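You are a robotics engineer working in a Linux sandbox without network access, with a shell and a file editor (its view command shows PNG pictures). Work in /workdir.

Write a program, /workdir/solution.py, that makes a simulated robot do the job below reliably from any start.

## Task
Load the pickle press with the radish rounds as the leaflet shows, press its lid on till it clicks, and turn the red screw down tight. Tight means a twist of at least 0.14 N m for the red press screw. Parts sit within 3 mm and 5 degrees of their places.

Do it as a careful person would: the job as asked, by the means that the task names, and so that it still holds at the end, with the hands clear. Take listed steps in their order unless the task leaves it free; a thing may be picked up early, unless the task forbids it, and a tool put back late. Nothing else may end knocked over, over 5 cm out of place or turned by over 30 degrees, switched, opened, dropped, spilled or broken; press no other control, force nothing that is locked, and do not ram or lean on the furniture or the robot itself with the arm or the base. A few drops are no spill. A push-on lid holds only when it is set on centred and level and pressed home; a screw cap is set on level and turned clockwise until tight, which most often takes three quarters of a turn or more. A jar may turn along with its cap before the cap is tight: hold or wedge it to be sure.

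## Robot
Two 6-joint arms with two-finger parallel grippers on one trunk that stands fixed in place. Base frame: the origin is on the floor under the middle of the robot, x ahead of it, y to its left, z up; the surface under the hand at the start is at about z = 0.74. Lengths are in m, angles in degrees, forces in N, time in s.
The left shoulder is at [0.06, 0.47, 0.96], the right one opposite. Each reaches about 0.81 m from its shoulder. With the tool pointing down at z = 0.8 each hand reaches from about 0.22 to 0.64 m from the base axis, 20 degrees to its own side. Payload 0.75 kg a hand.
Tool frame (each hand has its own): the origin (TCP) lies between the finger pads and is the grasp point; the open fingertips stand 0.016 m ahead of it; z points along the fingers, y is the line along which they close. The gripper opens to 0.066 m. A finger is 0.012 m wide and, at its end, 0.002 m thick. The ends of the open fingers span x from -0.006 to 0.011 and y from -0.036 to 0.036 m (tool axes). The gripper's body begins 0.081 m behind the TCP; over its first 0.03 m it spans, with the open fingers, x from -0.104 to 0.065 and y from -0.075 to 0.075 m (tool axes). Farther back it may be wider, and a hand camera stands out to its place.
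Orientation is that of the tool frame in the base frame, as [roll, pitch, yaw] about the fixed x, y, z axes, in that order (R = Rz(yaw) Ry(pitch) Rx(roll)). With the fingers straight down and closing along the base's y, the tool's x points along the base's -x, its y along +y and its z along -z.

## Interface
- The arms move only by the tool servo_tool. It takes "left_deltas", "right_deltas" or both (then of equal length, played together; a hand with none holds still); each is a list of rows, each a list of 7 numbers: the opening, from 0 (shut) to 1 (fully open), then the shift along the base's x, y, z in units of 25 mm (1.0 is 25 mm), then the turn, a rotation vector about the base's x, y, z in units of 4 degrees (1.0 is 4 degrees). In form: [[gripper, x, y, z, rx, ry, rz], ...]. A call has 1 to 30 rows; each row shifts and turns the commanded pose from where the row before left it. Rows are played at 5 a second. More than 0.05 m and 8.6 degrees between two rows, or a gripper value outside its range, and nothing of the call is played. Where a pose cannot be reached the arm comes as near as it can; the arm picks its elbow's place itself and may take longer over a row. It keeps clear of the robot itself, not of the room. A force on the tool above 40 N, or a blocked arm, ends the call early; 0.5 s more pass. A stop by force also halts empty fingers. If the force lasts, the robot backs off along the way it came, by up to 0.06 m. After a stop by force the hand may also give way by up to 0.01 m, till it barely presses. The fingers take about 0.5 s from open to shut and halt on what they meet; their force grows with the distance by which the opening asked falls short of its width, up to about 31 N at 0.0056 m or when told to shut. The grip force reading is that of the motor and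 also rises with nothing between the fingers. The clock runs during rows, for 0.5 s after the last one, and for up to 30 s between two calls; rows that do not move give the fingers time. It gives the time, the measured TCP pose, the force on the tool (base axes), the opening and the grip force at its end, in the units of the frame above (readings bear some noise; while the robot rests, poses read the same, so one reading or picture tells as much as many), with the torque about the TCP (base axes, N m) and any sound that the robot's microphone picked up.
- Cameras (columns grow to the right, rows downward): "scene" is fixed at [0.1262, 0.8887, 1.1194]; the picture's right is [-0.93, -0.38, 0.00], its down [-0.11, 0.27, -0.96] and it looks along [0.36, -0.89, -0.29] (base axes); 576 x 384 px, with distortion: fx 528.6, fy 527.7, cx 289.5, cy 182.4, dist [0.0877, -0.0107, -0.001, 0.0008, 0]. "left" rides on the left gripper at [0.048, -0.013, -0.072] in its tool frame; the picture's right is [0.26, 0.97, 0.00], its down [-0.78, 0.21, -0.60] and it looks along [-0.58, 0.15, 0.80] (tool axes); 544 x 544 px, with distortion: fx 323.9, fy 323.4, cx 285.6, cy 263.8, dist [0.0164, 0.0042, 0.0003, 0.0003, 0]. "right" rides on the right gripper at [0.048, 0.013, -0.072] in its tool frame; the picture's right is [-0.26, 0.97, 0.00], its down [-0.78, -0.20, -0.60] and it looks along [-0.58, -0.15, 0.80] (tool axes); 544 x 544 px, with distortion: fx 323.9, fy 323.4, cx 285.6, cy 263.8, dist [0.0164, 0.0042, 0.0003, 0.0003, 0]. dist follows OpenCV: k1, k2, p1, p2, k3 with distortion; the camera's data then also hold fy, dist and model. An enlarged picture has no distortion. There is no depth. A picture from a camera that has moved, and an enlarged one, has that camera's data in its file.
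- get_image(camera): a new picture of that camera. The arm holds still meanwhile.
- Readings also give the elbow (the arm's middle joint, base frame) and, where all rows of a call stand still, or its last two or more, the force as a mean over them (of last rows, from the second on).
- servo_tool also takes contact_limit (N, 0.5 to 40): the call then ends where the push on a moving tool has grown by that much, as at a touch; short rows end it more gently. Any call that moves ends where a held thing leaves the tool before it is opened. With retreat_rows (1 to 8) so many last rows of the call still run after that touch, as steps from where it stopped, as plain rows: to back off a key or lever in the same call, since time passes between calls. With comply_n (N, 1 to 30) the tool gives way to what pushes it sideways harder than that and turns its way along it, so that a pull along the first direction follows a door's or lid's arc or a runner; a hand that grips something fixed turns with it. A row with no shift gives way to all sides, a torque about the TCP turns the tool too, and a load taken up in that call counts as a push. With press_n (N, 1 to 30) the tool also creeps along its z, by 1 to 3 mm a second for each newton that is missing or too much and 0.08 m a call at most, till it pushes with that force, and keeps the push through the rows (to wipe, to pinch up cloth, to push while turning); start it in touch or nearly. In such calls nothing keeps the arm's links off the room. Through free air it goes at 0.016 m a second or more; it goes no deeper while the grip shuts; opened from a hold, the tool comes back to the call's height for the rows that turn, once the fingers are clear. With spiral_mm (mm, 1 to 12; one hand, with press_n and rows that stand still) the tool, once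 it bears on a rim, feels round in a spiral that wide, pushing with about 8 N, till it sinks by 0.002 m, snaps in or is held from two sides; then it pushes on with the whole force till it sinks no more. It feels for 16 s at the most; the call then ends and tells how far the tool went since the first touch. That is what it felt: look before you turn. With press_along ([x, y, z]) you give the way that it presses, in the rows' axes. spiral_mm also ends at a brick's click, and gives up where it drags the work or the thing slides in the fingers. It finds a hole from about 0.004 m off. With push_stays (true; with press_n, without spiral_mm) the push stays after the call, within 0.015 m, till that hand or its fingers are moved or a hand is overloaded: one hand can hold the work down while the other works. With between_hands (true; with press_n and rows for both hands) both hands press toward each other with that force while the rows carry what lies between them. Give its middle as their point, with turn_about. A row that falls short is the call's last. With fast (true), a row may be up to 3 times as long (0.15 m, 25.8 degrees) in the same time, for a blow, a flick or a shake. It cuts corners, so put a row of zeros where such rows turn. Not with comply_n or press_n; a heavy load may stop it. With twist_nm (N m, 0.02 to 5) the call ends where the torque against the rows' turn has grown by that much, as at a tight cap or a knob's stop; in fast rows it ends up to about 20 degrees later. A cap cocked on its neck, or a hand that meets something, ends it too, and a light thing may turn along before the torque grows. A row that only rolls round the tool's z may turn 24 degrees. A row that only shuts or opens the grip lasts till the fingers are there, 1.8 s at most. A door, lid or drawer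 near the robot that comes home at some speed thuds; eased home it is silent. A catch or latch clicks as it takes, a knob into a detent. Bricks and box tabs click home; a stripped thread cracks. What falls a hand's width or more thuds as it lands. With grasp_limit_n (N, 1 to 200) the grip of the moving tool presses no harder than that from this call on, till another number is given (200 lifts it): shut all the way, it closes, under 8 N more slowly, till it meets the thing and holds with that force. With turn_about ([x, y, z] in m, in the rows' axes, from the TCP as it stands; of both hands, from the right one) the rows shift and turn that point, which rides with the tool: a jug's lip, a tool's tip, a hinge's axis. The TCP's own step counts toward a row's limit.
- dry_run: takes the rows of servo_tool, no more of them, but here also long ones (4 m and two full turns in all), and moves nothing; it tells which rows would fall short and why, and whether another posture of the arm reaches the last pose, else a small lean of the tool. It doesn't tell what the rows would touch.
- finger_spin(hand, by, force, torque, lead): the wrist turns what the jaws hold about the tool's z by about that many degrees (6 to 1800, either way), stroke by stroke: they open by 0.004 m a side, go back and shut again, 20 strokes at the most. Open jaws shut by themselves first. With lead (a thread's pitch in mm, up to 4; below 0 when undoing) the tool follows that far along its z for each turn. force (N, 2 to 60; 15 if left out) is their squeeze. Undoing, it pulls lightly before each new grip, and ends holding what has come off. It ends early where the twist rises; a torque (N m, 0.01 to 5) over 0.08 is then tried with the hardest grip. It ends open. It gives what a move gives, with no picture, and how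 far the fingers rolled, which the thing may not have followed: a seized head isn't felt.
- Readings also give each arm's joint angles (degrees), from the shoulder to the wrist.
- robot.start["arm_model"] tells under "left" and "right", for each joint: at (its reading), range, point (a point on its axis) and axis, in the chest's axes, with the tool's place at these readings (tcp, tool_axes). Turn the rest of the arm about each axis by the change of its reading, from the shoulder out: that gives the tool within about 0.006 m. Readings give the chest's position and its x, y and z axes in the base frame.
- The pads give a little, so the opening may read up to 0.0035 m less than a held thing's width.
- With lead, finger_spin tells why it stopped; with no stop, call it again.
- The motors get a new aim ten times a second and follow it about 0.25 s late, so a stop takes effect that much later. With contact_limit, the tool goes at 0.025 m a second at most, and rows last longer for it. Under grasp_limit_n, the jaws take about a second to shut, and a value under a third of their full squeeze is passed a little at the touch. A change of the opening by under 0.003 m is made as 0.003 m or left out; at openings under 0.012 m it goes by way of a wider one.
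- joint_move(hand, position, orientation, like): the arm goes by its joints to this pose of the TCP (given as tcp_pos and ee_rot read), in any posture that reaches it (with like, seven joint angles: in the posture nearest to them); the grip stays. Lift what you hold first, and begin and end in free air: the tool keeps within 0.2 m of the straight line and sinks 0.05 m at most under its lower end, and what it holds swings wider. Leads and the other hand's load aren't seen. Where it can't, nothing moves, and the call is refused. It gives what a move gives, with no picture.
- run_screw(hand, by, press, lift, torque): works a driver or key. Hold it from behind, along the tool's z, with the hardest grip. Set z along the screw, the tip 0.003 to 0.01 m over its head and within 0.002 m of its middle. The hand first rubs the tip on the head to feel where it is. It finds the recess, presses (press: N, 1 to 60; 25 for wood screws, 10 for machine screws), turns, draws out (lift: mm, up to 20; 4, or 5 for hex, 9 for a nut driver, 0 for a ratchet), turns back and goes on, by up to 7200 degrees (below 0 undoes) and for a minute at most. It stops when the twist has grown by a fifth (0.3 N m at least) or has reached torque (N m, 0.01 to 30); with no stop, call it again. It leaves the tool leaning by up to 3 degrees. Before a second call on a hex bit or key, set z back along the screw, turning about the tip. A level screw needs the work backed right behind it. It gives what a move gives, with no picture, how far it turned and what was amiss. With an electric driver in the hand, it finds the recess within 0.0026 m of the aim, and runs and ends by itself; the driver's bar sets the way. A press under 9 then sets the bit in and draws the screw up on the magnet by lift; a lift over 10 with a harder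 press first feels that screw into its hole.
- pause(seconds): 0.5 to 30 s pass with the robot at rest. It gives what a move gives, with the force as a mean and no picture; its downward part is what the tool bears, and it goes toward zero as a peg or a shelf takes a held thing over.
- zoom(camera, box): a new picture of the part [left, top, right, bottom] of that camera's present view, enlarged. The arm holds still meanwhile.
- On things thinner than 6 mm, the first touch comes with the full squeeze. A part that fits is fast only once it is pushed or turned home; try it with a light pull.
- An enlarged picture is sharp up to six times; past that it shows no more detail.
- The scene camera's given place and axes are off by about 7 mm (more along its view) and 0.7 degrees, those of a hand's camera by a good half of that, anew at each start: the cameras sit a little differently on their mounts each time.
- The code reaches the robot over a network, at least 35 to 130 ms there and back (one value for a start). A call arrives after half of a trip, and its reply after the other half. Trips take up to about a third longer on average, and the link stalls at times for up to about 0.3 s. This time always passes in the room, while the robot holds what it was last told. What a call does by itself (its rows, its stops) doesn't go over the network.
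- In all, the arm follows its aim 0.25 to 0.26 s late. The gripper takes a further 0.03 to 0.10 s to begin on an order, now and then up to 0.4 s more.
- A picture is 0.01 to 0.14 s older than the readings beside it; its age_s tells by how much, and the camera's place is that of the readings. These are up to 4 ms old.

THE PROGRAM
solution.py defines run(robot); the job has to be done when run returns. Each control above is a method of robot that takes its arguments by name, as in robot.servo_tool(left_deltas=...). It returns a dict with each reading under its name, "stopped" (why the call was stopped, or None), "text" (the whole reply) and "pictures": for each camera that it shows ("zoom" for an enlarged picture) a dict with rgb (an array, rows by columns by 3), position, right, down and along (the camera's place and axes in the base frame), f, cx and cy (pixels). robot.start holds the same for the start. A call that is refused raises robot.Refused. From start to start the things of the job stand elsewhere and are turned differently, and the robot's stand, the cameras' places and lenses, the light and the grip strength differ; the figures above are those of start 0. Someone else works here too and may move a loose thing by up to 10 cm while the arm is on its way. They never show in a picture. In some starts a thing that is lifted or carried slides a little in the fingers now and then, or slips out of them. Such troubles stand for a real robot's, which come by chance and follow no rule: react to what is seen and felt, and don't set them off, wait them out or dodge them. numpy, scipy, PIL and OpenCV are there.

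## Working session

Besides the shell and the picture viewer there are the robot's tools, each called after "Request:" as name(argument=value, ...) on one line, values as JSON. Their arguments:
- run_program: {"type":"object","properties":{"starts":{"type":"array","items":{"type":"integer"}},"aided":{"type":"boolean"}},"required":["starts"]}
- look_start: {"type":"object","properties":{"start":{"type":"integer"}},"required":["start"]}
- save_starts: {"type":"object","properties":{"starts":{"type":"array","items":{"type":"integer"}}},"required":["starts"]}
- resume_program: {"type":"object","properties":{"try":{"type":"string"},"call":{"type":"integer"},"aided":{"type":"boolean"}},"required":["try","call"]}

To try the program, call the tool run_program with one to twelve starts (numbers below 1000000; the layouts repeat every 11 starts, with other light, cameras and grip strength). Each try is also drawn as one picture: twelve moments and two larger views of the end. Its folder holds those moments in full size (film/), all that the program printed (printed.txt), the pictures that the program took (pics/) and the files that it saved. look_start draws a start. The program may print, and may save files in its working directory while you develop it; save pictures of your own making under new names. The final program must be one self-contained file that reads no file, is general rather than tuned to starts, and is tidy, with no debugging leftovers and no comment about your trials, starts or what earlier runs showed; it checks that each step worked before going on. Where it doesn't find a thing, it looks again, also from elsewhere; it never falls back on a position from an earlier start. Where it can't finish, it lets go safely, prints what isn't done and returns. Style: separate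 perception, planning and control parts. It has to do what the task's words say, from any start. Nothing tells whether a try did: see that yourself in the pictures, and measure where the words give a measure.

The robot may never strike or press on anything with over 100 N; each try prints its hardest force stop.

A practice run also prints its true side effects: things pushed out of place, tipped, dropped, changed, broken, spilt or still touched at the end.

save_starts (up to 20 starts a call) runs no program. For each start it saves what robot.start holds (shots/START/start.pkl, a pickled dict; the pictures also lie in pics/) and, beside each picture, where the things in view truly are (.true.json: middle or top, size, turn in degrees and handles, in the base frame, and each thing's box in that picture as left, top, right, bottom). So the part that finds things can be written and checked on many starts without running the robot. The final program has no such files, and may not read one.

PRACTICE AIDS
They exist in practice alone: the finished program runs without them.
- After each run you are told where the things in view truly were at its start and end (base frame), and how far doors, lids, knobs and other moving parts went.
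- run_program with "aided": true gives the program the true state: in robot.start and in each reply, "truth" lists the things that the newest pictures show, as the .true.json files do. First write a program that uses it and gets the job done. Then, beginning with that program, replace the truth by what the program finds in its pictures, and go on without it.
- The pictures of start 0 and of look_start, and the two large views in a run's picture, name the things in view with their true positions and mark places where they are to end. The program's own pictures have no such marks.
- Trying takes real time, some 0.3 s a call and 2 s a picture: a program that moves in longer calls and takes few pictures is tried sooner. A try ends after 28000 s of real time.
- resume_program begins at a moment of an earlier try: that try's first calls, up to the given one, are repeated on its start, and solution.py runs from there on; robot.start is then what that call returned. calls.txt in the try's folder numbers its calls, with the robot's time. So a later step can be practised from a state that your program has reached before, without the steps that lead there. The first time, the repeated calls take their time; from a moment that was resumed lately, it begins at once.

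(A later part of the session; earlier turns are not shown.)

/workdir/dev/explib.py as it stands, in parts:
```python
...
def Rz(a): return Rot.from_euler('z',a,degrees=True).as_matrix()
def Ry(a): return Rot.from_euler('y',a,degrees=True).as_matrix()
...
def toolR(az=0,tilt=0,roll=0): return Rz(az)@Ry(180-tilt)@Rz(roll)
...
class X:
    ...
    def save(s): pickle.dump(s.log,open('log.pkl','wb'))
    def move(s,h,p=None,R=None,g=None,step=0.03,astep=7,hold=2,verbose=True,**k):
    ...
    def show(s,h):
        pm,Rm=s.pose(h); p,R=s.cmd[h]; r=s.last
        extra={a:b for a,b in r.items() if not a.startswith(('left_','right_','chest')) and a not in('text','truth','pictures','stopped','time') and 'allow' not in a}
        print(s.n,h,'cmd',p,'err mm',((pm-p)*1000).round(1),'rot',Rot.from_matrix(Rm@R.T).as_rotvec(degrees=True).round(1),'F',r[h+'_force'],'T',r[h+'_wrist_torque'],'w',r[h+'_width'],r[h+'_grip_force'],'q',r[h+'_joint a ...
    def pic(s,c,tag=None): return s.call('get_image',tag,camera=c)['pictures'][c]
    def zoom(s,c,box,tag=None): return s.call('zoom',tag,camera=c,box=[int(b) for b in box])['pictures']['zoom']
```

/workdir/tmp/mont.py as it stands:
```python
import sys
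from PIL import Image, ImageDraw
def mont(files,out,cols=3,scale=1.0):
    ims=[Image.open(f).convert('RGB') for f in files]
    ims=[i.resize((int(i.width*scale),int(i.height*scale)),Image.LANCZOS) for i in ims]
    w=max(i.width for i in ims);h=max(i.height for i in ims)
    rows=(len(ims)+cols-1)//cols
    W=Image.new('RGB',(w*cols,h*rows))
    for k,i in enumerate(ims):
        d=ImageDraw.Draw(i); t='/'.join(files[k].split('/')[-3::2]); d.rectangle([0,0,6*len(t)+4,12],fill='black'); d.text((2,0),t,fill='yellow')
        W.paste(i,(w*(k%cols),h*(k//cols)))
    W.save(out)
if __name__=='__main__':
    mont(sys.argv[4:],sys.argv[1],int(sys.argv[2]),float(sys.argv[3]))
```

```bash
cd /workdir
python3 tmp/mont.py tmp/m.png 5 0.7 $(ls runs/004_start0/pics/0[3-9]*.png | head -20)
```

```text
(no output)
```

View /workdir/tmp/m.png

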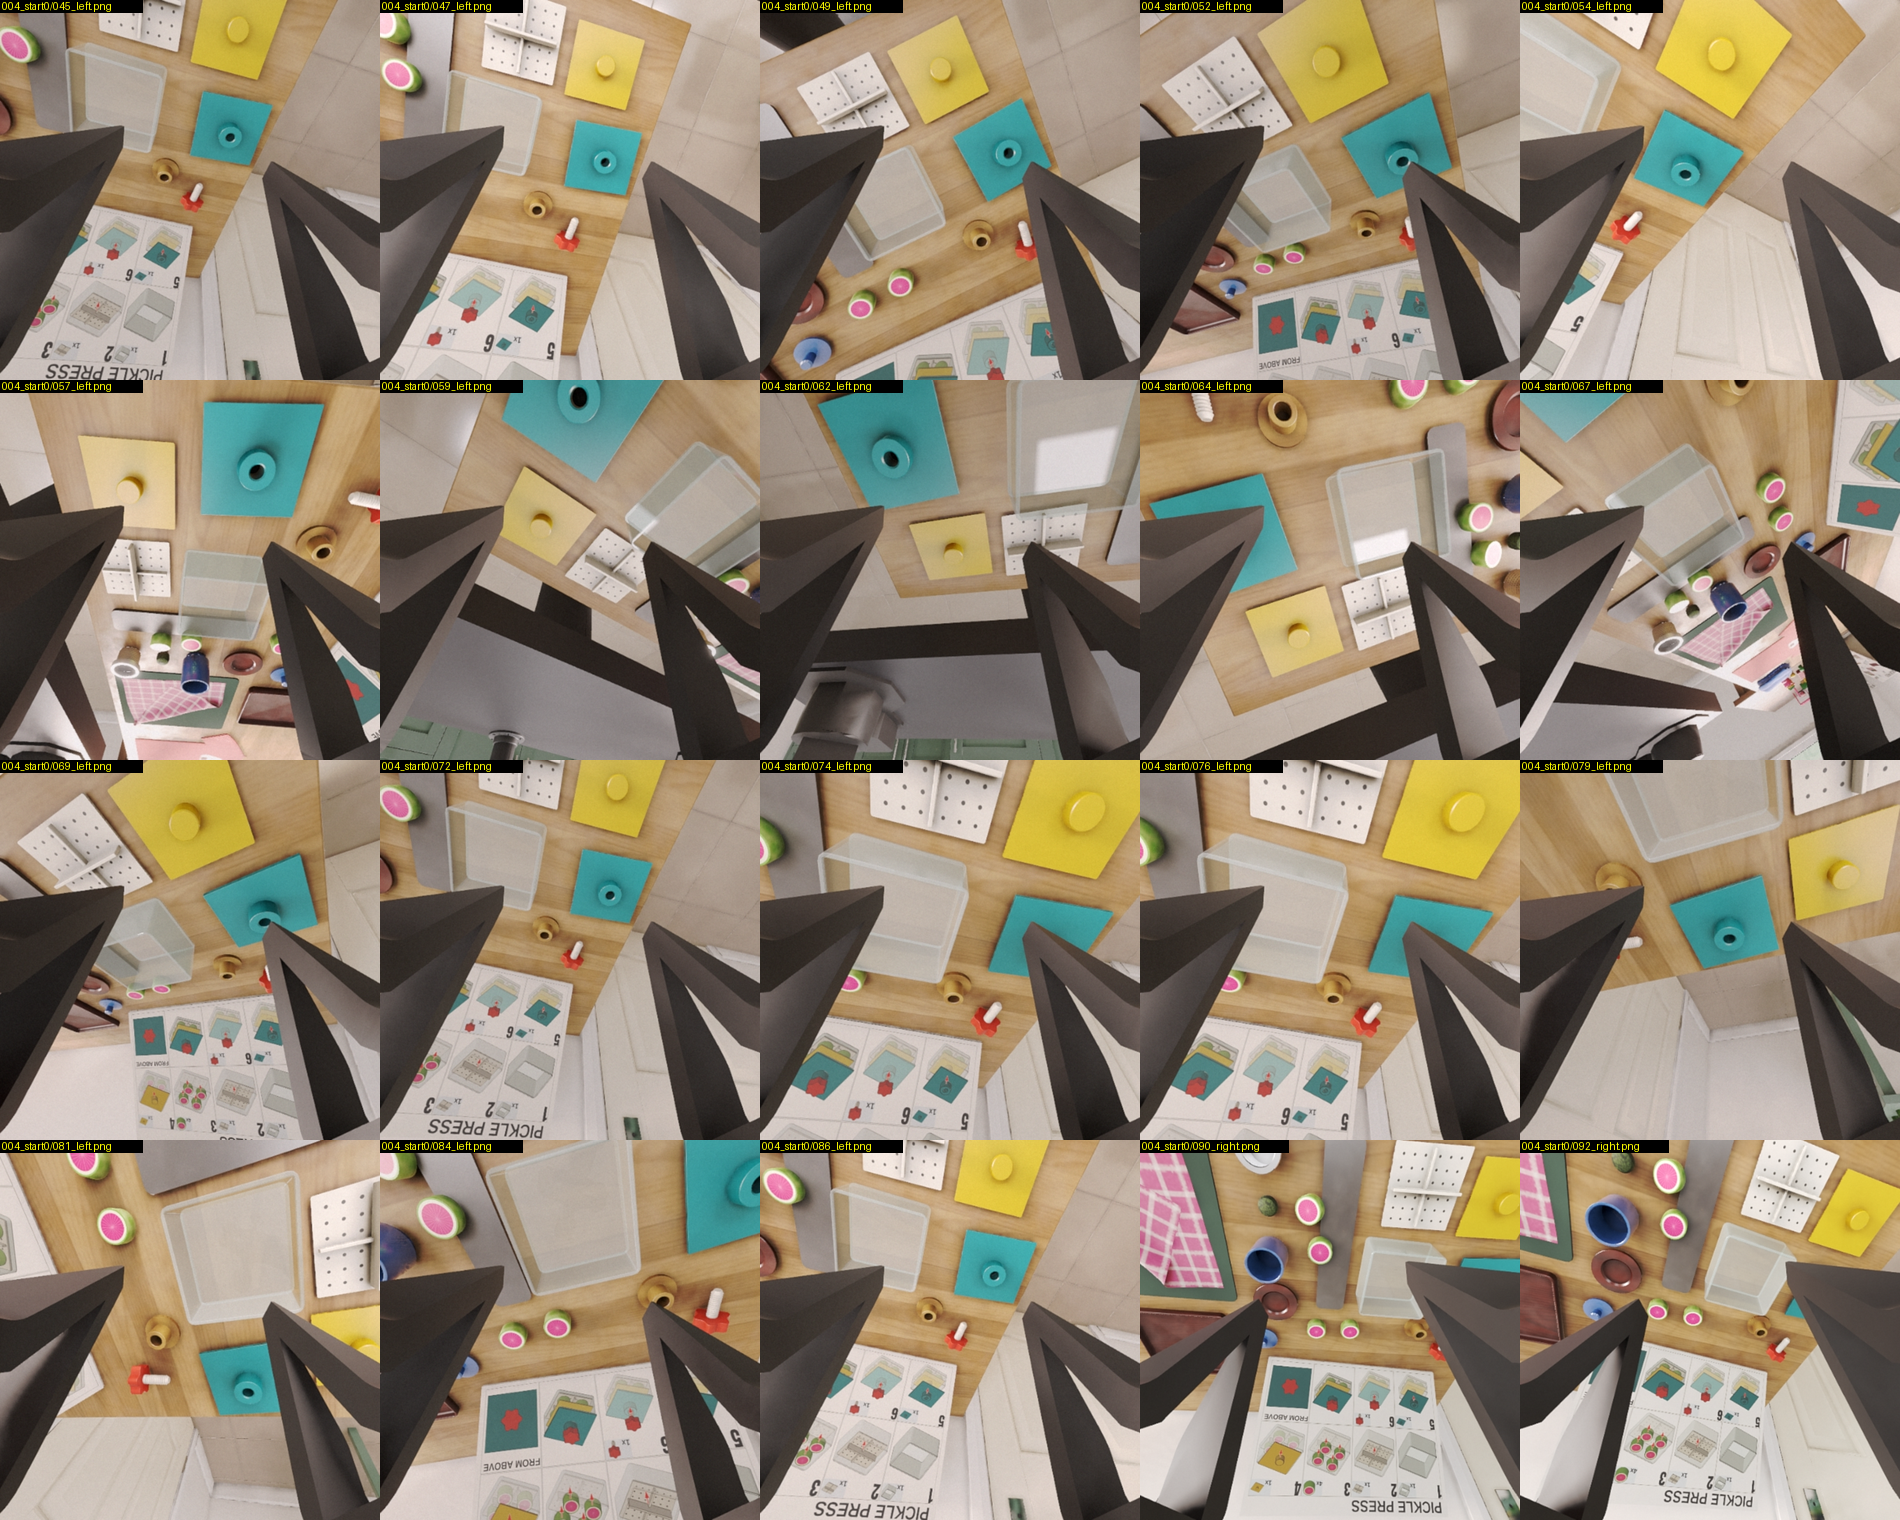

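```bash
cd /workdir; cat > dev/e2.py <<'EOF'
def proj(p,P):
    d=np.array(P)-p['position']; z=d@p['along']
    return np.array([p['cx']+p['f']*(d@p['right'])/z,p['cy']+p['f']*(d@p['down'])/z]),z
def zat(x,c,pic,P,size,tag):
    uv,z=proj(pic,P); r=size*pic['f']/z/2
    H,W=pic['rgb'].shape[:2]
    b=[max(0,uv[0]-r),max(0,uv[1]-r),min(W,uv[0]+r),min(H,uv[1]+r)]
    try: x.zoom(c,b,tag)
    except Exception as e: print(tag,e)
def run(robot):
    x=X(robot); V=dict(verbose=False)
    sc=robot.start['pictures']['scene']
    x.move('right',[0.25,-0.40,1.05],toolR(20),**V)
    h='left'
    for g in (1,0):
        for az in (22,112):
            x.move(h,[0.30,0.36,1.0],toolR(az),g=g,hold=4,**V)
            zat(x,'scene',sc,[0.30,0.36,1.05],0.16,'finger')
            if az==22: x.pic(h,'fingers')
    x.move(h,g=0.6,hold=4,**V); x.pic(h,'fingers'); x.show(h)
    x.move(h,g=0.3,hold=4,**V); x.pic(h,'fingers'); x.show(h)
    x.move(h,g=1,hold=4,**V)
    T={'rack':[0.31,0.095,0.75],'tub':[0.442,0.082,0.78],'plate':[0.314,0.222,0.75],'lid':[0.455,0.261,0.755],'screw':[0.598,0.239,0.76],'rad':[0.576,0.023,0.755]}
    for p,a,t,r,names in [([0.33,0.10,0.92],0,-15,0,['rack','tub']),([0.44,0.10,0.95],0,-10,0,['tub','rad']),([0.35,0.24,0.92],0,-15,0,['plate','lid']),([0.52,0.25,0.88],0,0,0,['screw']),([0.58,0.26,0.88],-90,0,0,['screw']),([0.40,0.24,0.88],-90,10,0,['tub','rack'])]:
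        x.move(h,p,toolR(a,t,r),**V); pic=x.pic(h,'cal')
        for n in names: zat(x,h,pic,T[n],0.09 if n in('screw','rad') else 0.19,n)
    x.move(h,[0.56,0.12,0.95],toolR(-10,25,0),**V); pic=x.pic(h,'leaf')
    for b in ([150,60,300,210],[270,60,420,210],[150,190,300,340],[240,190,390,340],[200,300,400,500]): x.zoom(h,b,'leaf')
    x.save()
EOF
cat dev/explib.py dev/e2.py > solution.py
```

```text
(no output)
```

Request:
run_program(starts=[0])

```text
start 0: the program ran to its end; ended at 45 s after 45 calls; force stops 0; side effects: none; picture: runs/005_start0/film.png
truly, at the start (base frame, m): pickle press tub middle [0.442, 0.082, 0.773], turned -90.0 degrees; drain rack middle [0.31, 0.095, 0.753], turned -88.0 degrees; pressure plate middle [0.314, 0.222, 0.751], turned -88.0 degrees; radish round middle [0.35, -0.068, 0.755], turned -105.0 degrees; radish round middle [0.576, 0.023, 0.751], turned 79.0 degrees; radish round middle [0.408, -0.05, 0.759], turned -90.0 degrees; radish round middle [0.58, -0.048, 0.751], turned 79.0 degrees; pickle press lid middle [0.455, 0.261, 0.757], turned -86.0 degrees; red press screw middle [0.598, 0.239, 0.761], turned 84.0 degrees; steel tea infuser middle [0.283, -0.13, 0.762], turned -90.0 degrees; tea ball middle [0.353, -0.13, 0.751], turned -90.0 degrees; radish dish middle [0.395, -0.025, 0.744], turned -90.0 degrees; blue guest cup middle [0.423, -0.13, 0.773], turned -90.0 degrees; wooden saucer middle [0.523, -0.13, 0.746], turned -90.0 degrees; screw holder middle [0.565, 0.17, 0.755], turned -90.0 degrees; pink napkin middle [0.367, -0.33, 0.746], its own corners [[0.253, -0.239, 0.744], [0.266, -0.483, 0.753], [0.369, -0.256, 0.745], [0.502, -0.224, 0.744]], 66% lying open
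truly, at the end (base frame, m): pickle press tub middle [0.442, 0.082, 0.773], turned -90.0 degrees; drain rack middle [0.31, 0.095, 0.753], turned -88.0 degrees; pressure plate middle [0.314, 0.222, 0.751], turned -88.0 degrees; radish round middle [0.35, -0.068, 0.755], turned -105.0 degrees; radish round middle [0.576, 0.023, 0.751], turned 79.0 degrees; radish round middle [0.408, -0.05, 0.759], turned -90.0 degrees; radish round middle [0.58, -0.048, 0.751], turned 79.0 degrees; pickle press lid middle [0.455, 0.261, 0.757], turned -86.0 degrees; red press screw middle [0.598, 0.239, 0.761], turned 84.0 degrees; screw holder middle [0.565, 0.17, 0.755], turned -90.0 degrees; pickle leaflet middle [0.792, 0.047, 0.873], turned -94.0 degrees; radish dish middle [0.395, -0.025, 0.744], turned -90.0 degrees; wooden saucer middle [0.523, -0.13, 0.746], turned -90.0 degrees; blue guest cup middle [0.423, -0.13, 0.773], turned -90.0 degrees; pink napkin middle [0.367, -0.33, 0.746], its own corners [[0.253, -0.239, 0.744], [0.266, -0.483, 0.753], [0.369, -0.256, 0.745], [0.502, -0.224, 0.744]], 66% lying open; blue cup lid middle [0.62, -0.16, 0.755], turned -90.0 degrees
13 left cmd [0.3  0.36 1.  ] err mm [-2.3  2.   1.6] rot [ 1.8  0.8 -0.2] F [-2.7, 2.0, -0.9] T [-0.04, -0.08, -0.04] w 0.0399 0.0 q [25.4, -16.3, 0.0, 118.5, -1.3, 79.3, 137.4] 
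15 left cmd [0.3  0.36 1.  ] err mm [-2.3  2.   1.6] rot [ 1.8  0.8 -0.2] F [-2.6, 0.9, -1.5] T [-0.01, -0.1, 0.01] w 0.0201 0.2 q [25.4, -16.3, 0.0, 118.5, -1.3, 79.3, 137.4]
```

```bash
cd /workdir; d=$(ls -d runs/*start0 | tail -1); echo $d; ls $d/pics/*.png | xargs -n1 basename | tr '\n' ' '; head -20 $d/calls.txt; python3 tmp/mont.py tmp/m.png 4 0.85 $(ls $d/pics/*.png | tail -n +4 | head -8)
```

```text
runs/005_start0
000_left.png 000_right.png 000_scene.png 004_zoom.png 005_left.png 007_zoom.png 010_zoom.png 011_left.png 013_zoom.png 016_left.png 018_left.png 022_left.png 023_zoom.png 024_zoom.png 026_left.png 027_zoom.png 028_zoom.png 030_left.png 031_zoom.png 032_zoom.png 035_left.png 036_zoom.png 038_left.png 039_zoom.png 042_left.png 043_zoom.png 044_zoom.png 046_left.png 047_zoom.png 048_zoom.png 049_zoom.png 050_zoom.png 051_zoom.png 1 3.6 s servo_tool
2 5.7 s servo_tool
3 5.8 s zoom
4 5.8 s get_image
5 9.8 s servo_tool
6 9.9 s zoom
7 13.8 s servo_tool
8 13.9 s zoom
9 14.0 s get_image
10 17.9 s servo_tool
11 18.0 s zoom
12 20.2 s servo_tool
13 20.2 s get_image
14 21.8 s servo_tool
15 21.9 s get_image
16 23.9 s servo_tool
17 28.2 s servo_tool
18 28.3 s get_image
19 28.3 s zoom
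20 28.4 s zoom
```

View /workdir/tmp/m.png

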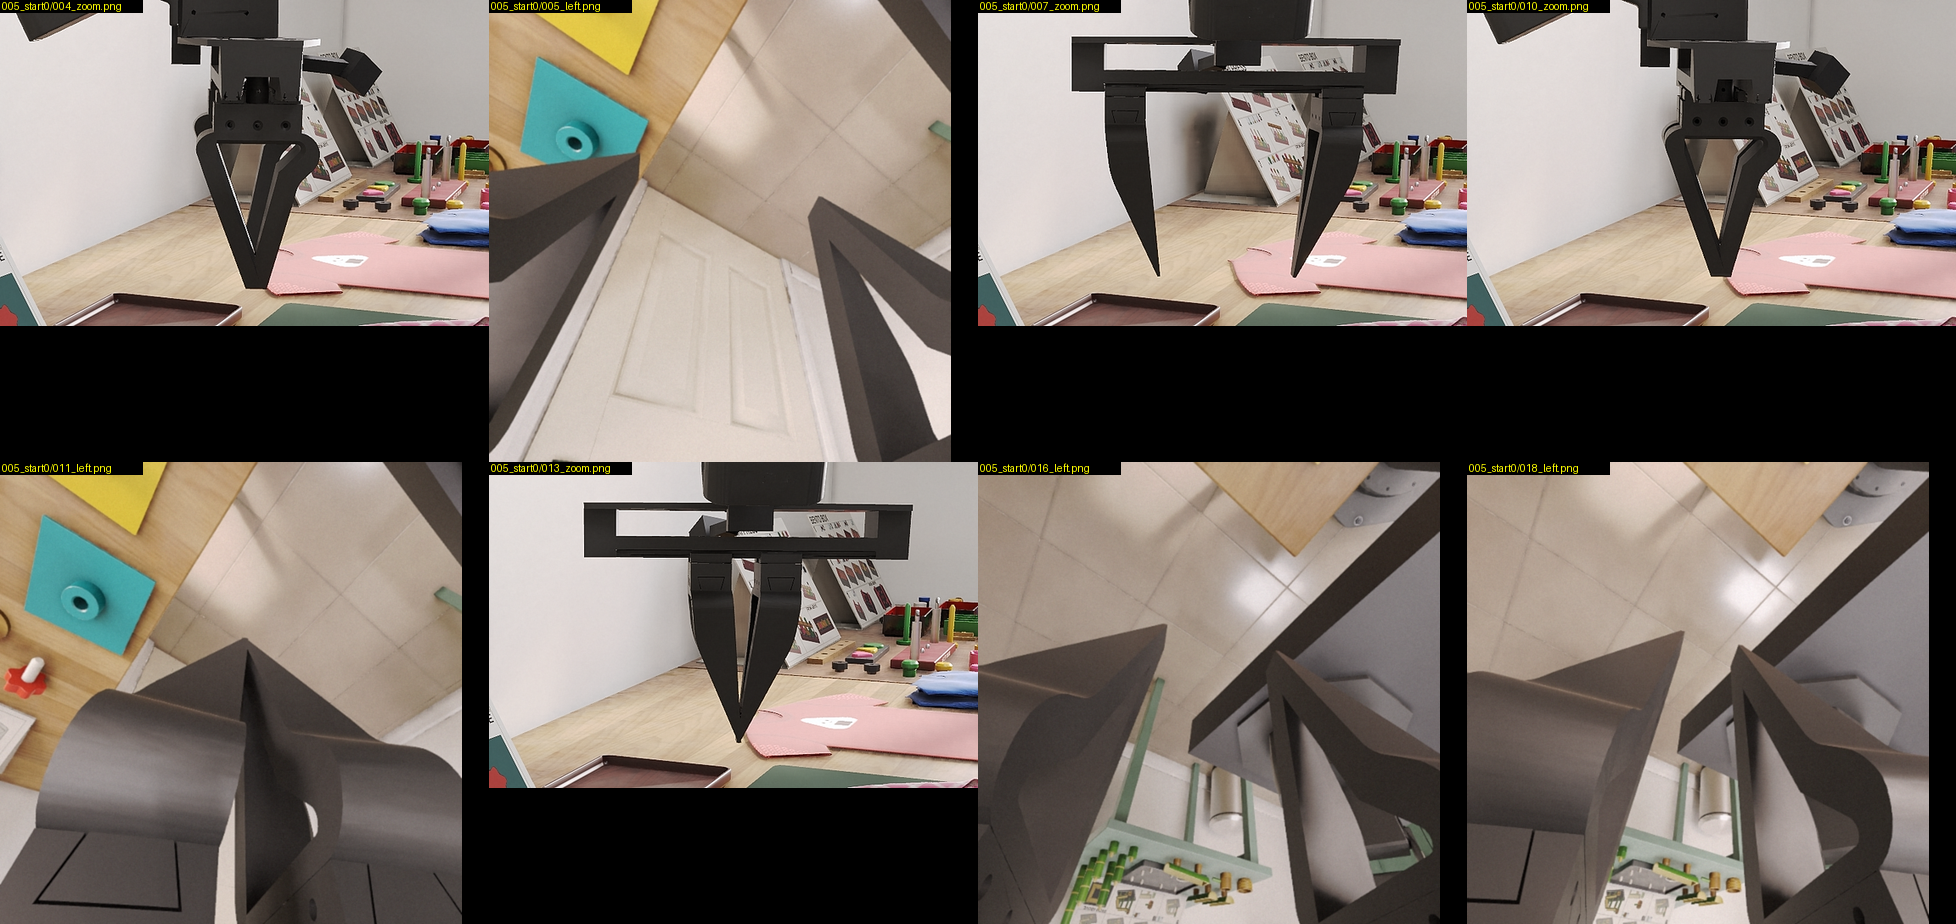

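```bash
cd /workdir; d=runs/005_start0; python3 tmp/mont.py tmp/m.png 4 0.9 $d/pics/0{23,24,27,28,31,32,36,39,43,44}_zoom.png $d/pics/046_left.png;  python3 tmp/mont.py tmp/m2.png 3 1 $d/pics/0{47,48,49,50,51}_zoom.png
```

```text
(no output)
```

View /workdir/tmp/m.png

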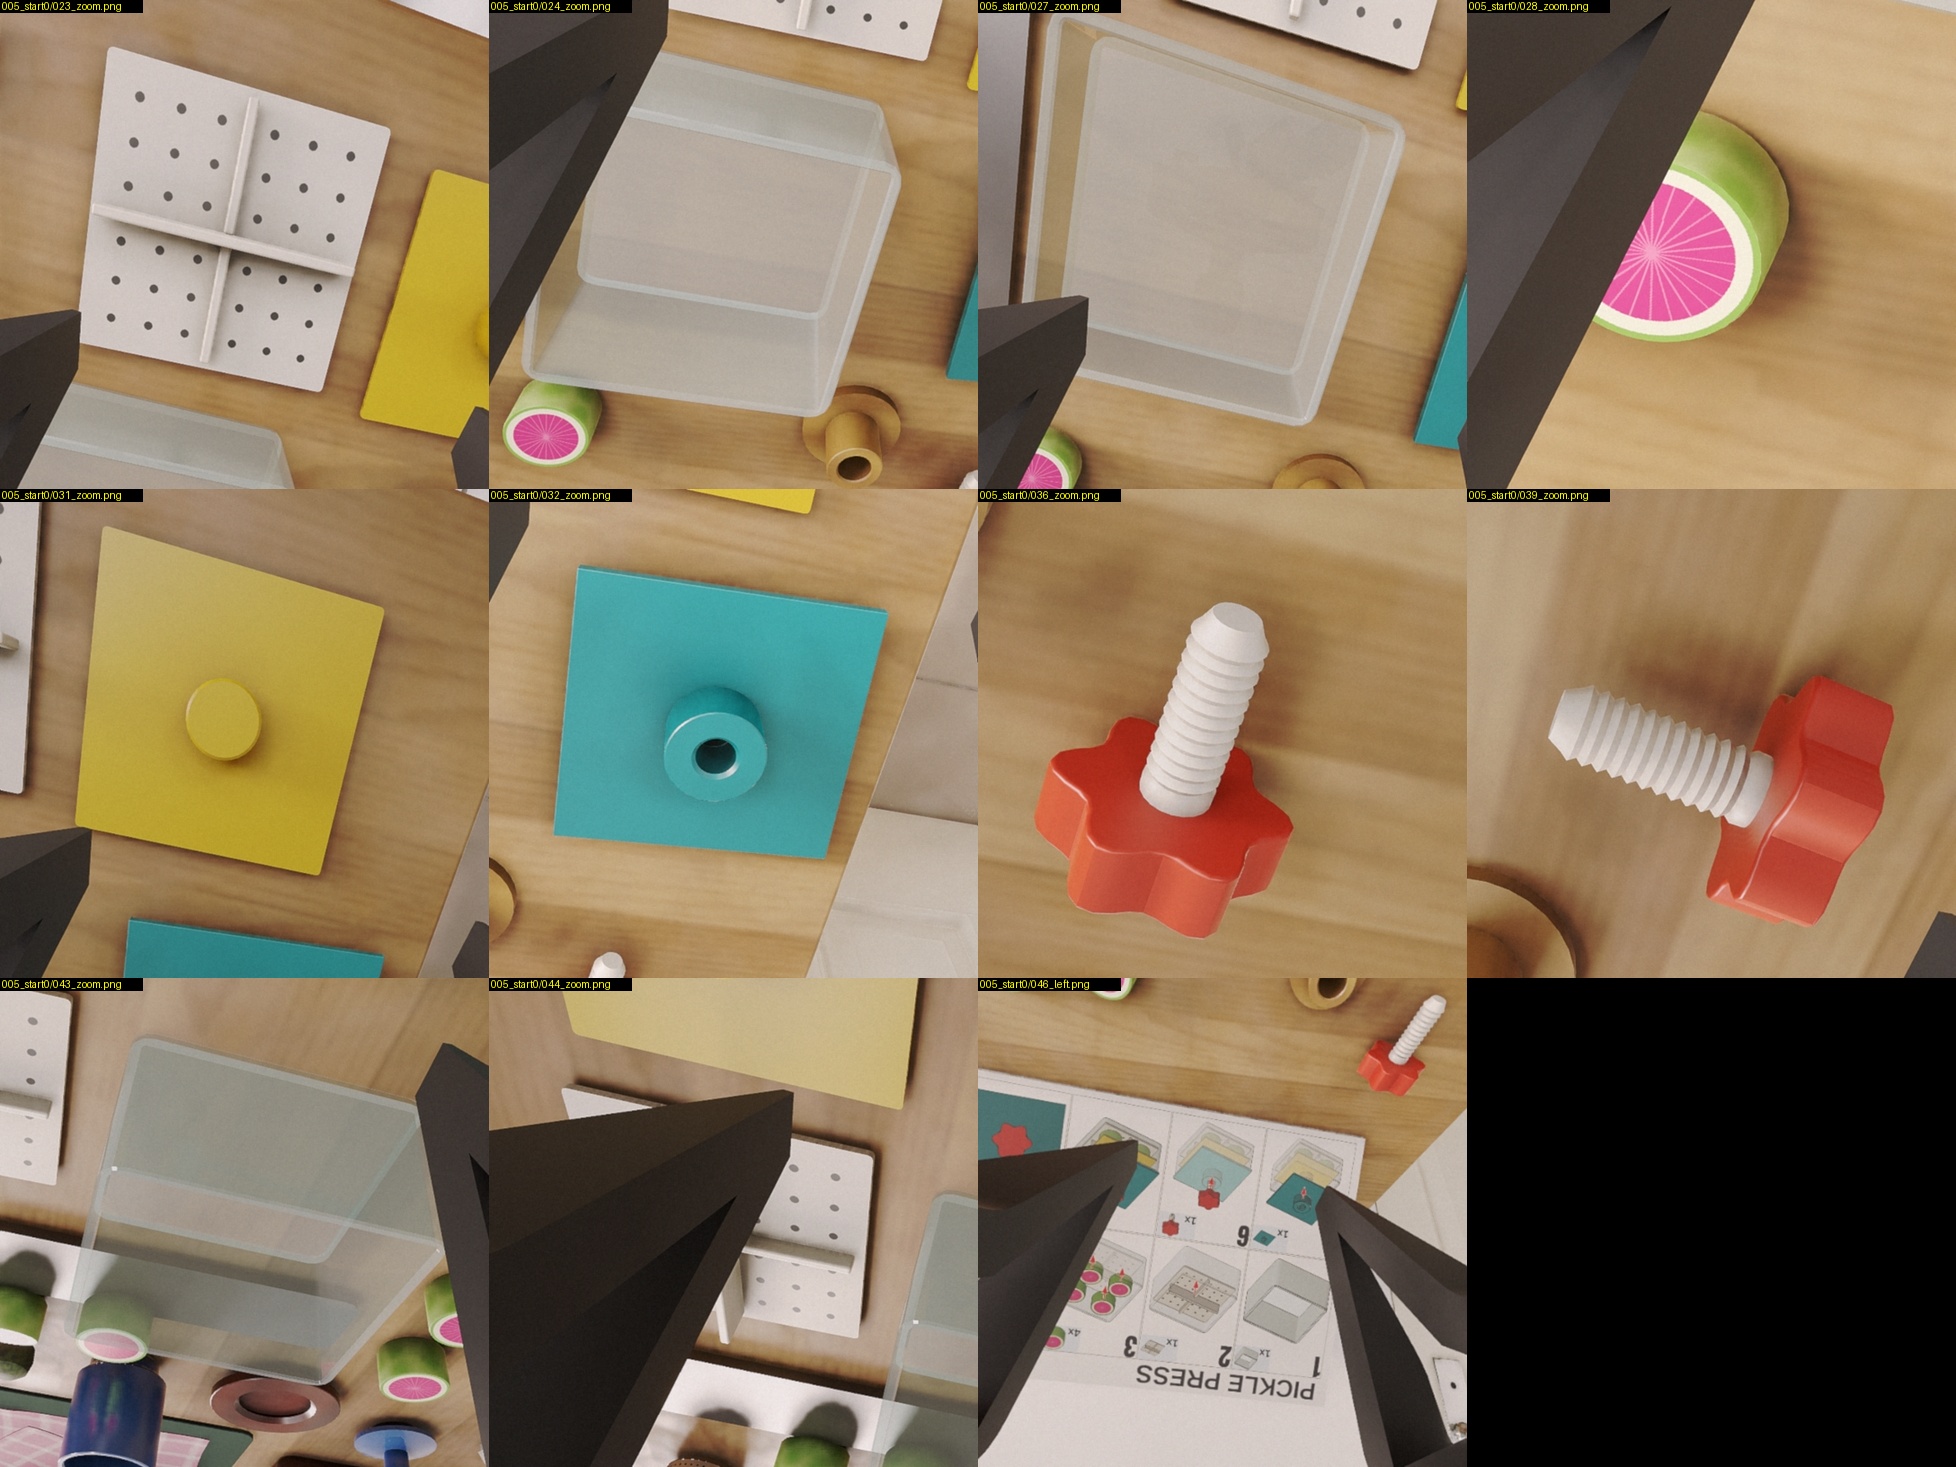

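View /workdir/tmp/m2.png

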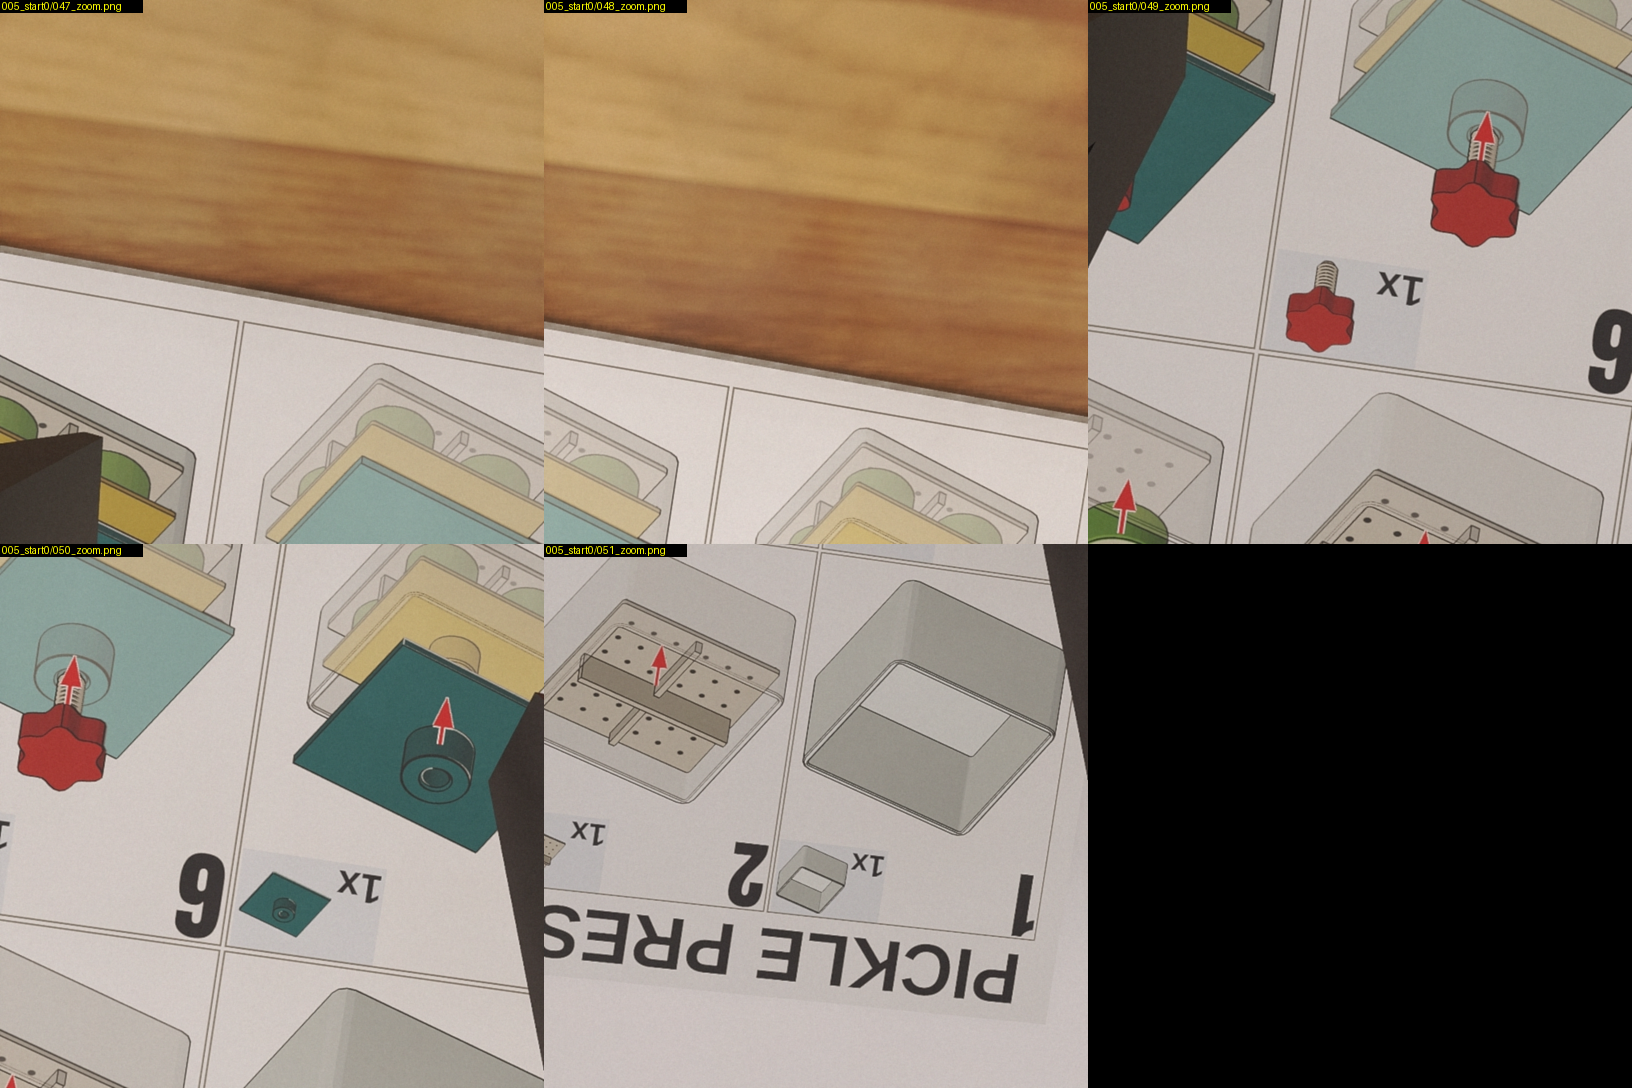

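```bash
cd /workdir; cat > dev/io_.py <<'EOF'
import json,glob,pickle,os,numpy as np
from PIL import Image
def loadpic(f):
    d=json.load(open(f[:-4]+'.json')); d={k:(np.array(v) if isinstance(v,list) else v) for k,v in d.items()}
    d['rgb']=np.array(Image.open(f).convert('RGB')); d['file']=f; return d
def loadrun(run):
    log=pickle.load(open(run+'/log.pkl','rb'))
    fs=sorted(f for f in glob.glob(run+'/pics/*.png') if not os.path.basename(f).startswith('000'))
    es=[e for e in log if e['name'] in('get_image','zoom')]
    assert len(fs)==len(es),(len(fs),len(es))
    for e,f in zip(es,fs): e['file']=f
    return log,es
EOF
cat > tmp/a.py <<'EOF'
import sys; sys.path.insert(0,'dev')
from io_ import *; import cv2
p=loadpic('runs/005_start0/pics/023_zoom.png'); im=p['rgb'].astype(np.float32)
g=im.min(2)
m=(cv2.GaussianBlur(g,(0,0),1)>150).astype(np.uint8); 
n,l,st,c=cv2.connectedComponentsWithStats(m); k=l[200,200]
cs,_=cv2.findContours((l==k).astype(np.uint8),cv2.RETR_EXTERNAL,cv2.CHAIN_APPROX_NONE); C=cs[0][:,0].astype(float)
cor=np.array([[120,51],[435,142],[357,436],[86,381]],float)
L=[]
for i in range(4):
    a,b=cor[i],cor[(i+1)%4]; t=(b-a)/np.linalg.norm(b-a); s=(C-a)@t; d=(C-a)@[-t[1],t[0]]
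    P=C[(abs(d)<3)&(s>15)&(s<np.linalg.norm(b-a)-15)]; v=cv2.fitLine(P.astype(np.float32),cv2.DIST_HUBER,0,.01,.01).ravel(); L.append(np.cross([v[2],v[3],1],[v[2]+v[0],v[3]+v[1],1]))
cor=np.array([np.cross(L[i-1],L[i]) for i in range(4)]); cor=cor[:,:2]/cor[:,2:]; print(cor)
H=cv2.getPerspectiveTransform(cor.astype(np.float32),np.float32([[-53,-53],[53,-53],[53,53],[-53,53]]))
m2=(cv2.GaussianBlur(g,(0,0),1)<125).astype(np.uint8); n,l,st,c=cv2.connectedComponentsWithStats(m2)
D=cv2.perspectiveTransform(c[(st[:,4]>20)&(st[:,4]<150)][None],H)[0]; D=D[abs(D).max(1)<50]
print(np.sort(D[:,0]).round(1)); print(np.sort(D[:,1]).round(1)); print(np.sqrt(np.median(st[(st[:,4]>20)&(st[:,4]<150),4])/np.pi)*106/300)
EOF
python3 tmp/a.py; d=runs/005_start0;  python3 tmp/mont.py tmp/m.png 2 1.6 $d/pics/0{04,07,10,13}_zoom.png
```

```text
[[120.30707025  50.19273717]
 [434.55638    143.32624206]
 [356.23726019 435.24966957]
 [ 84.38466117 379.11881291]]
[-40.4 -40.4 -40.4 -40.3 -40.3 -40.3 -25.3 -25.2 -25.2 -25.2 -25.2 -25.2
 -10.2 -10.1 -10.1 -10.1 -10.    3.    3.2  10.1  10.1  10.1  10.1  10.1
  25.2  25.2  25.2  25.2  25.2  40.4  40.4  40.4  40.4  40.4  40.4]
[-40.3 -40.3 -40.3 -40.3 -40.3 -40.3 -25.2 -25.2 -25.2 -25.2 -25.2 -25.1
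 -14.8 -10.1 -10.1 -10.1 -10.1 -10.1 -10.   -6.    9.9   9.9  10.   25.2
  25.2  25.2  25.2  25.2  25.3  40.4  40.4  40.4  40.4  40.4  40.5]
1.667856547525979
```

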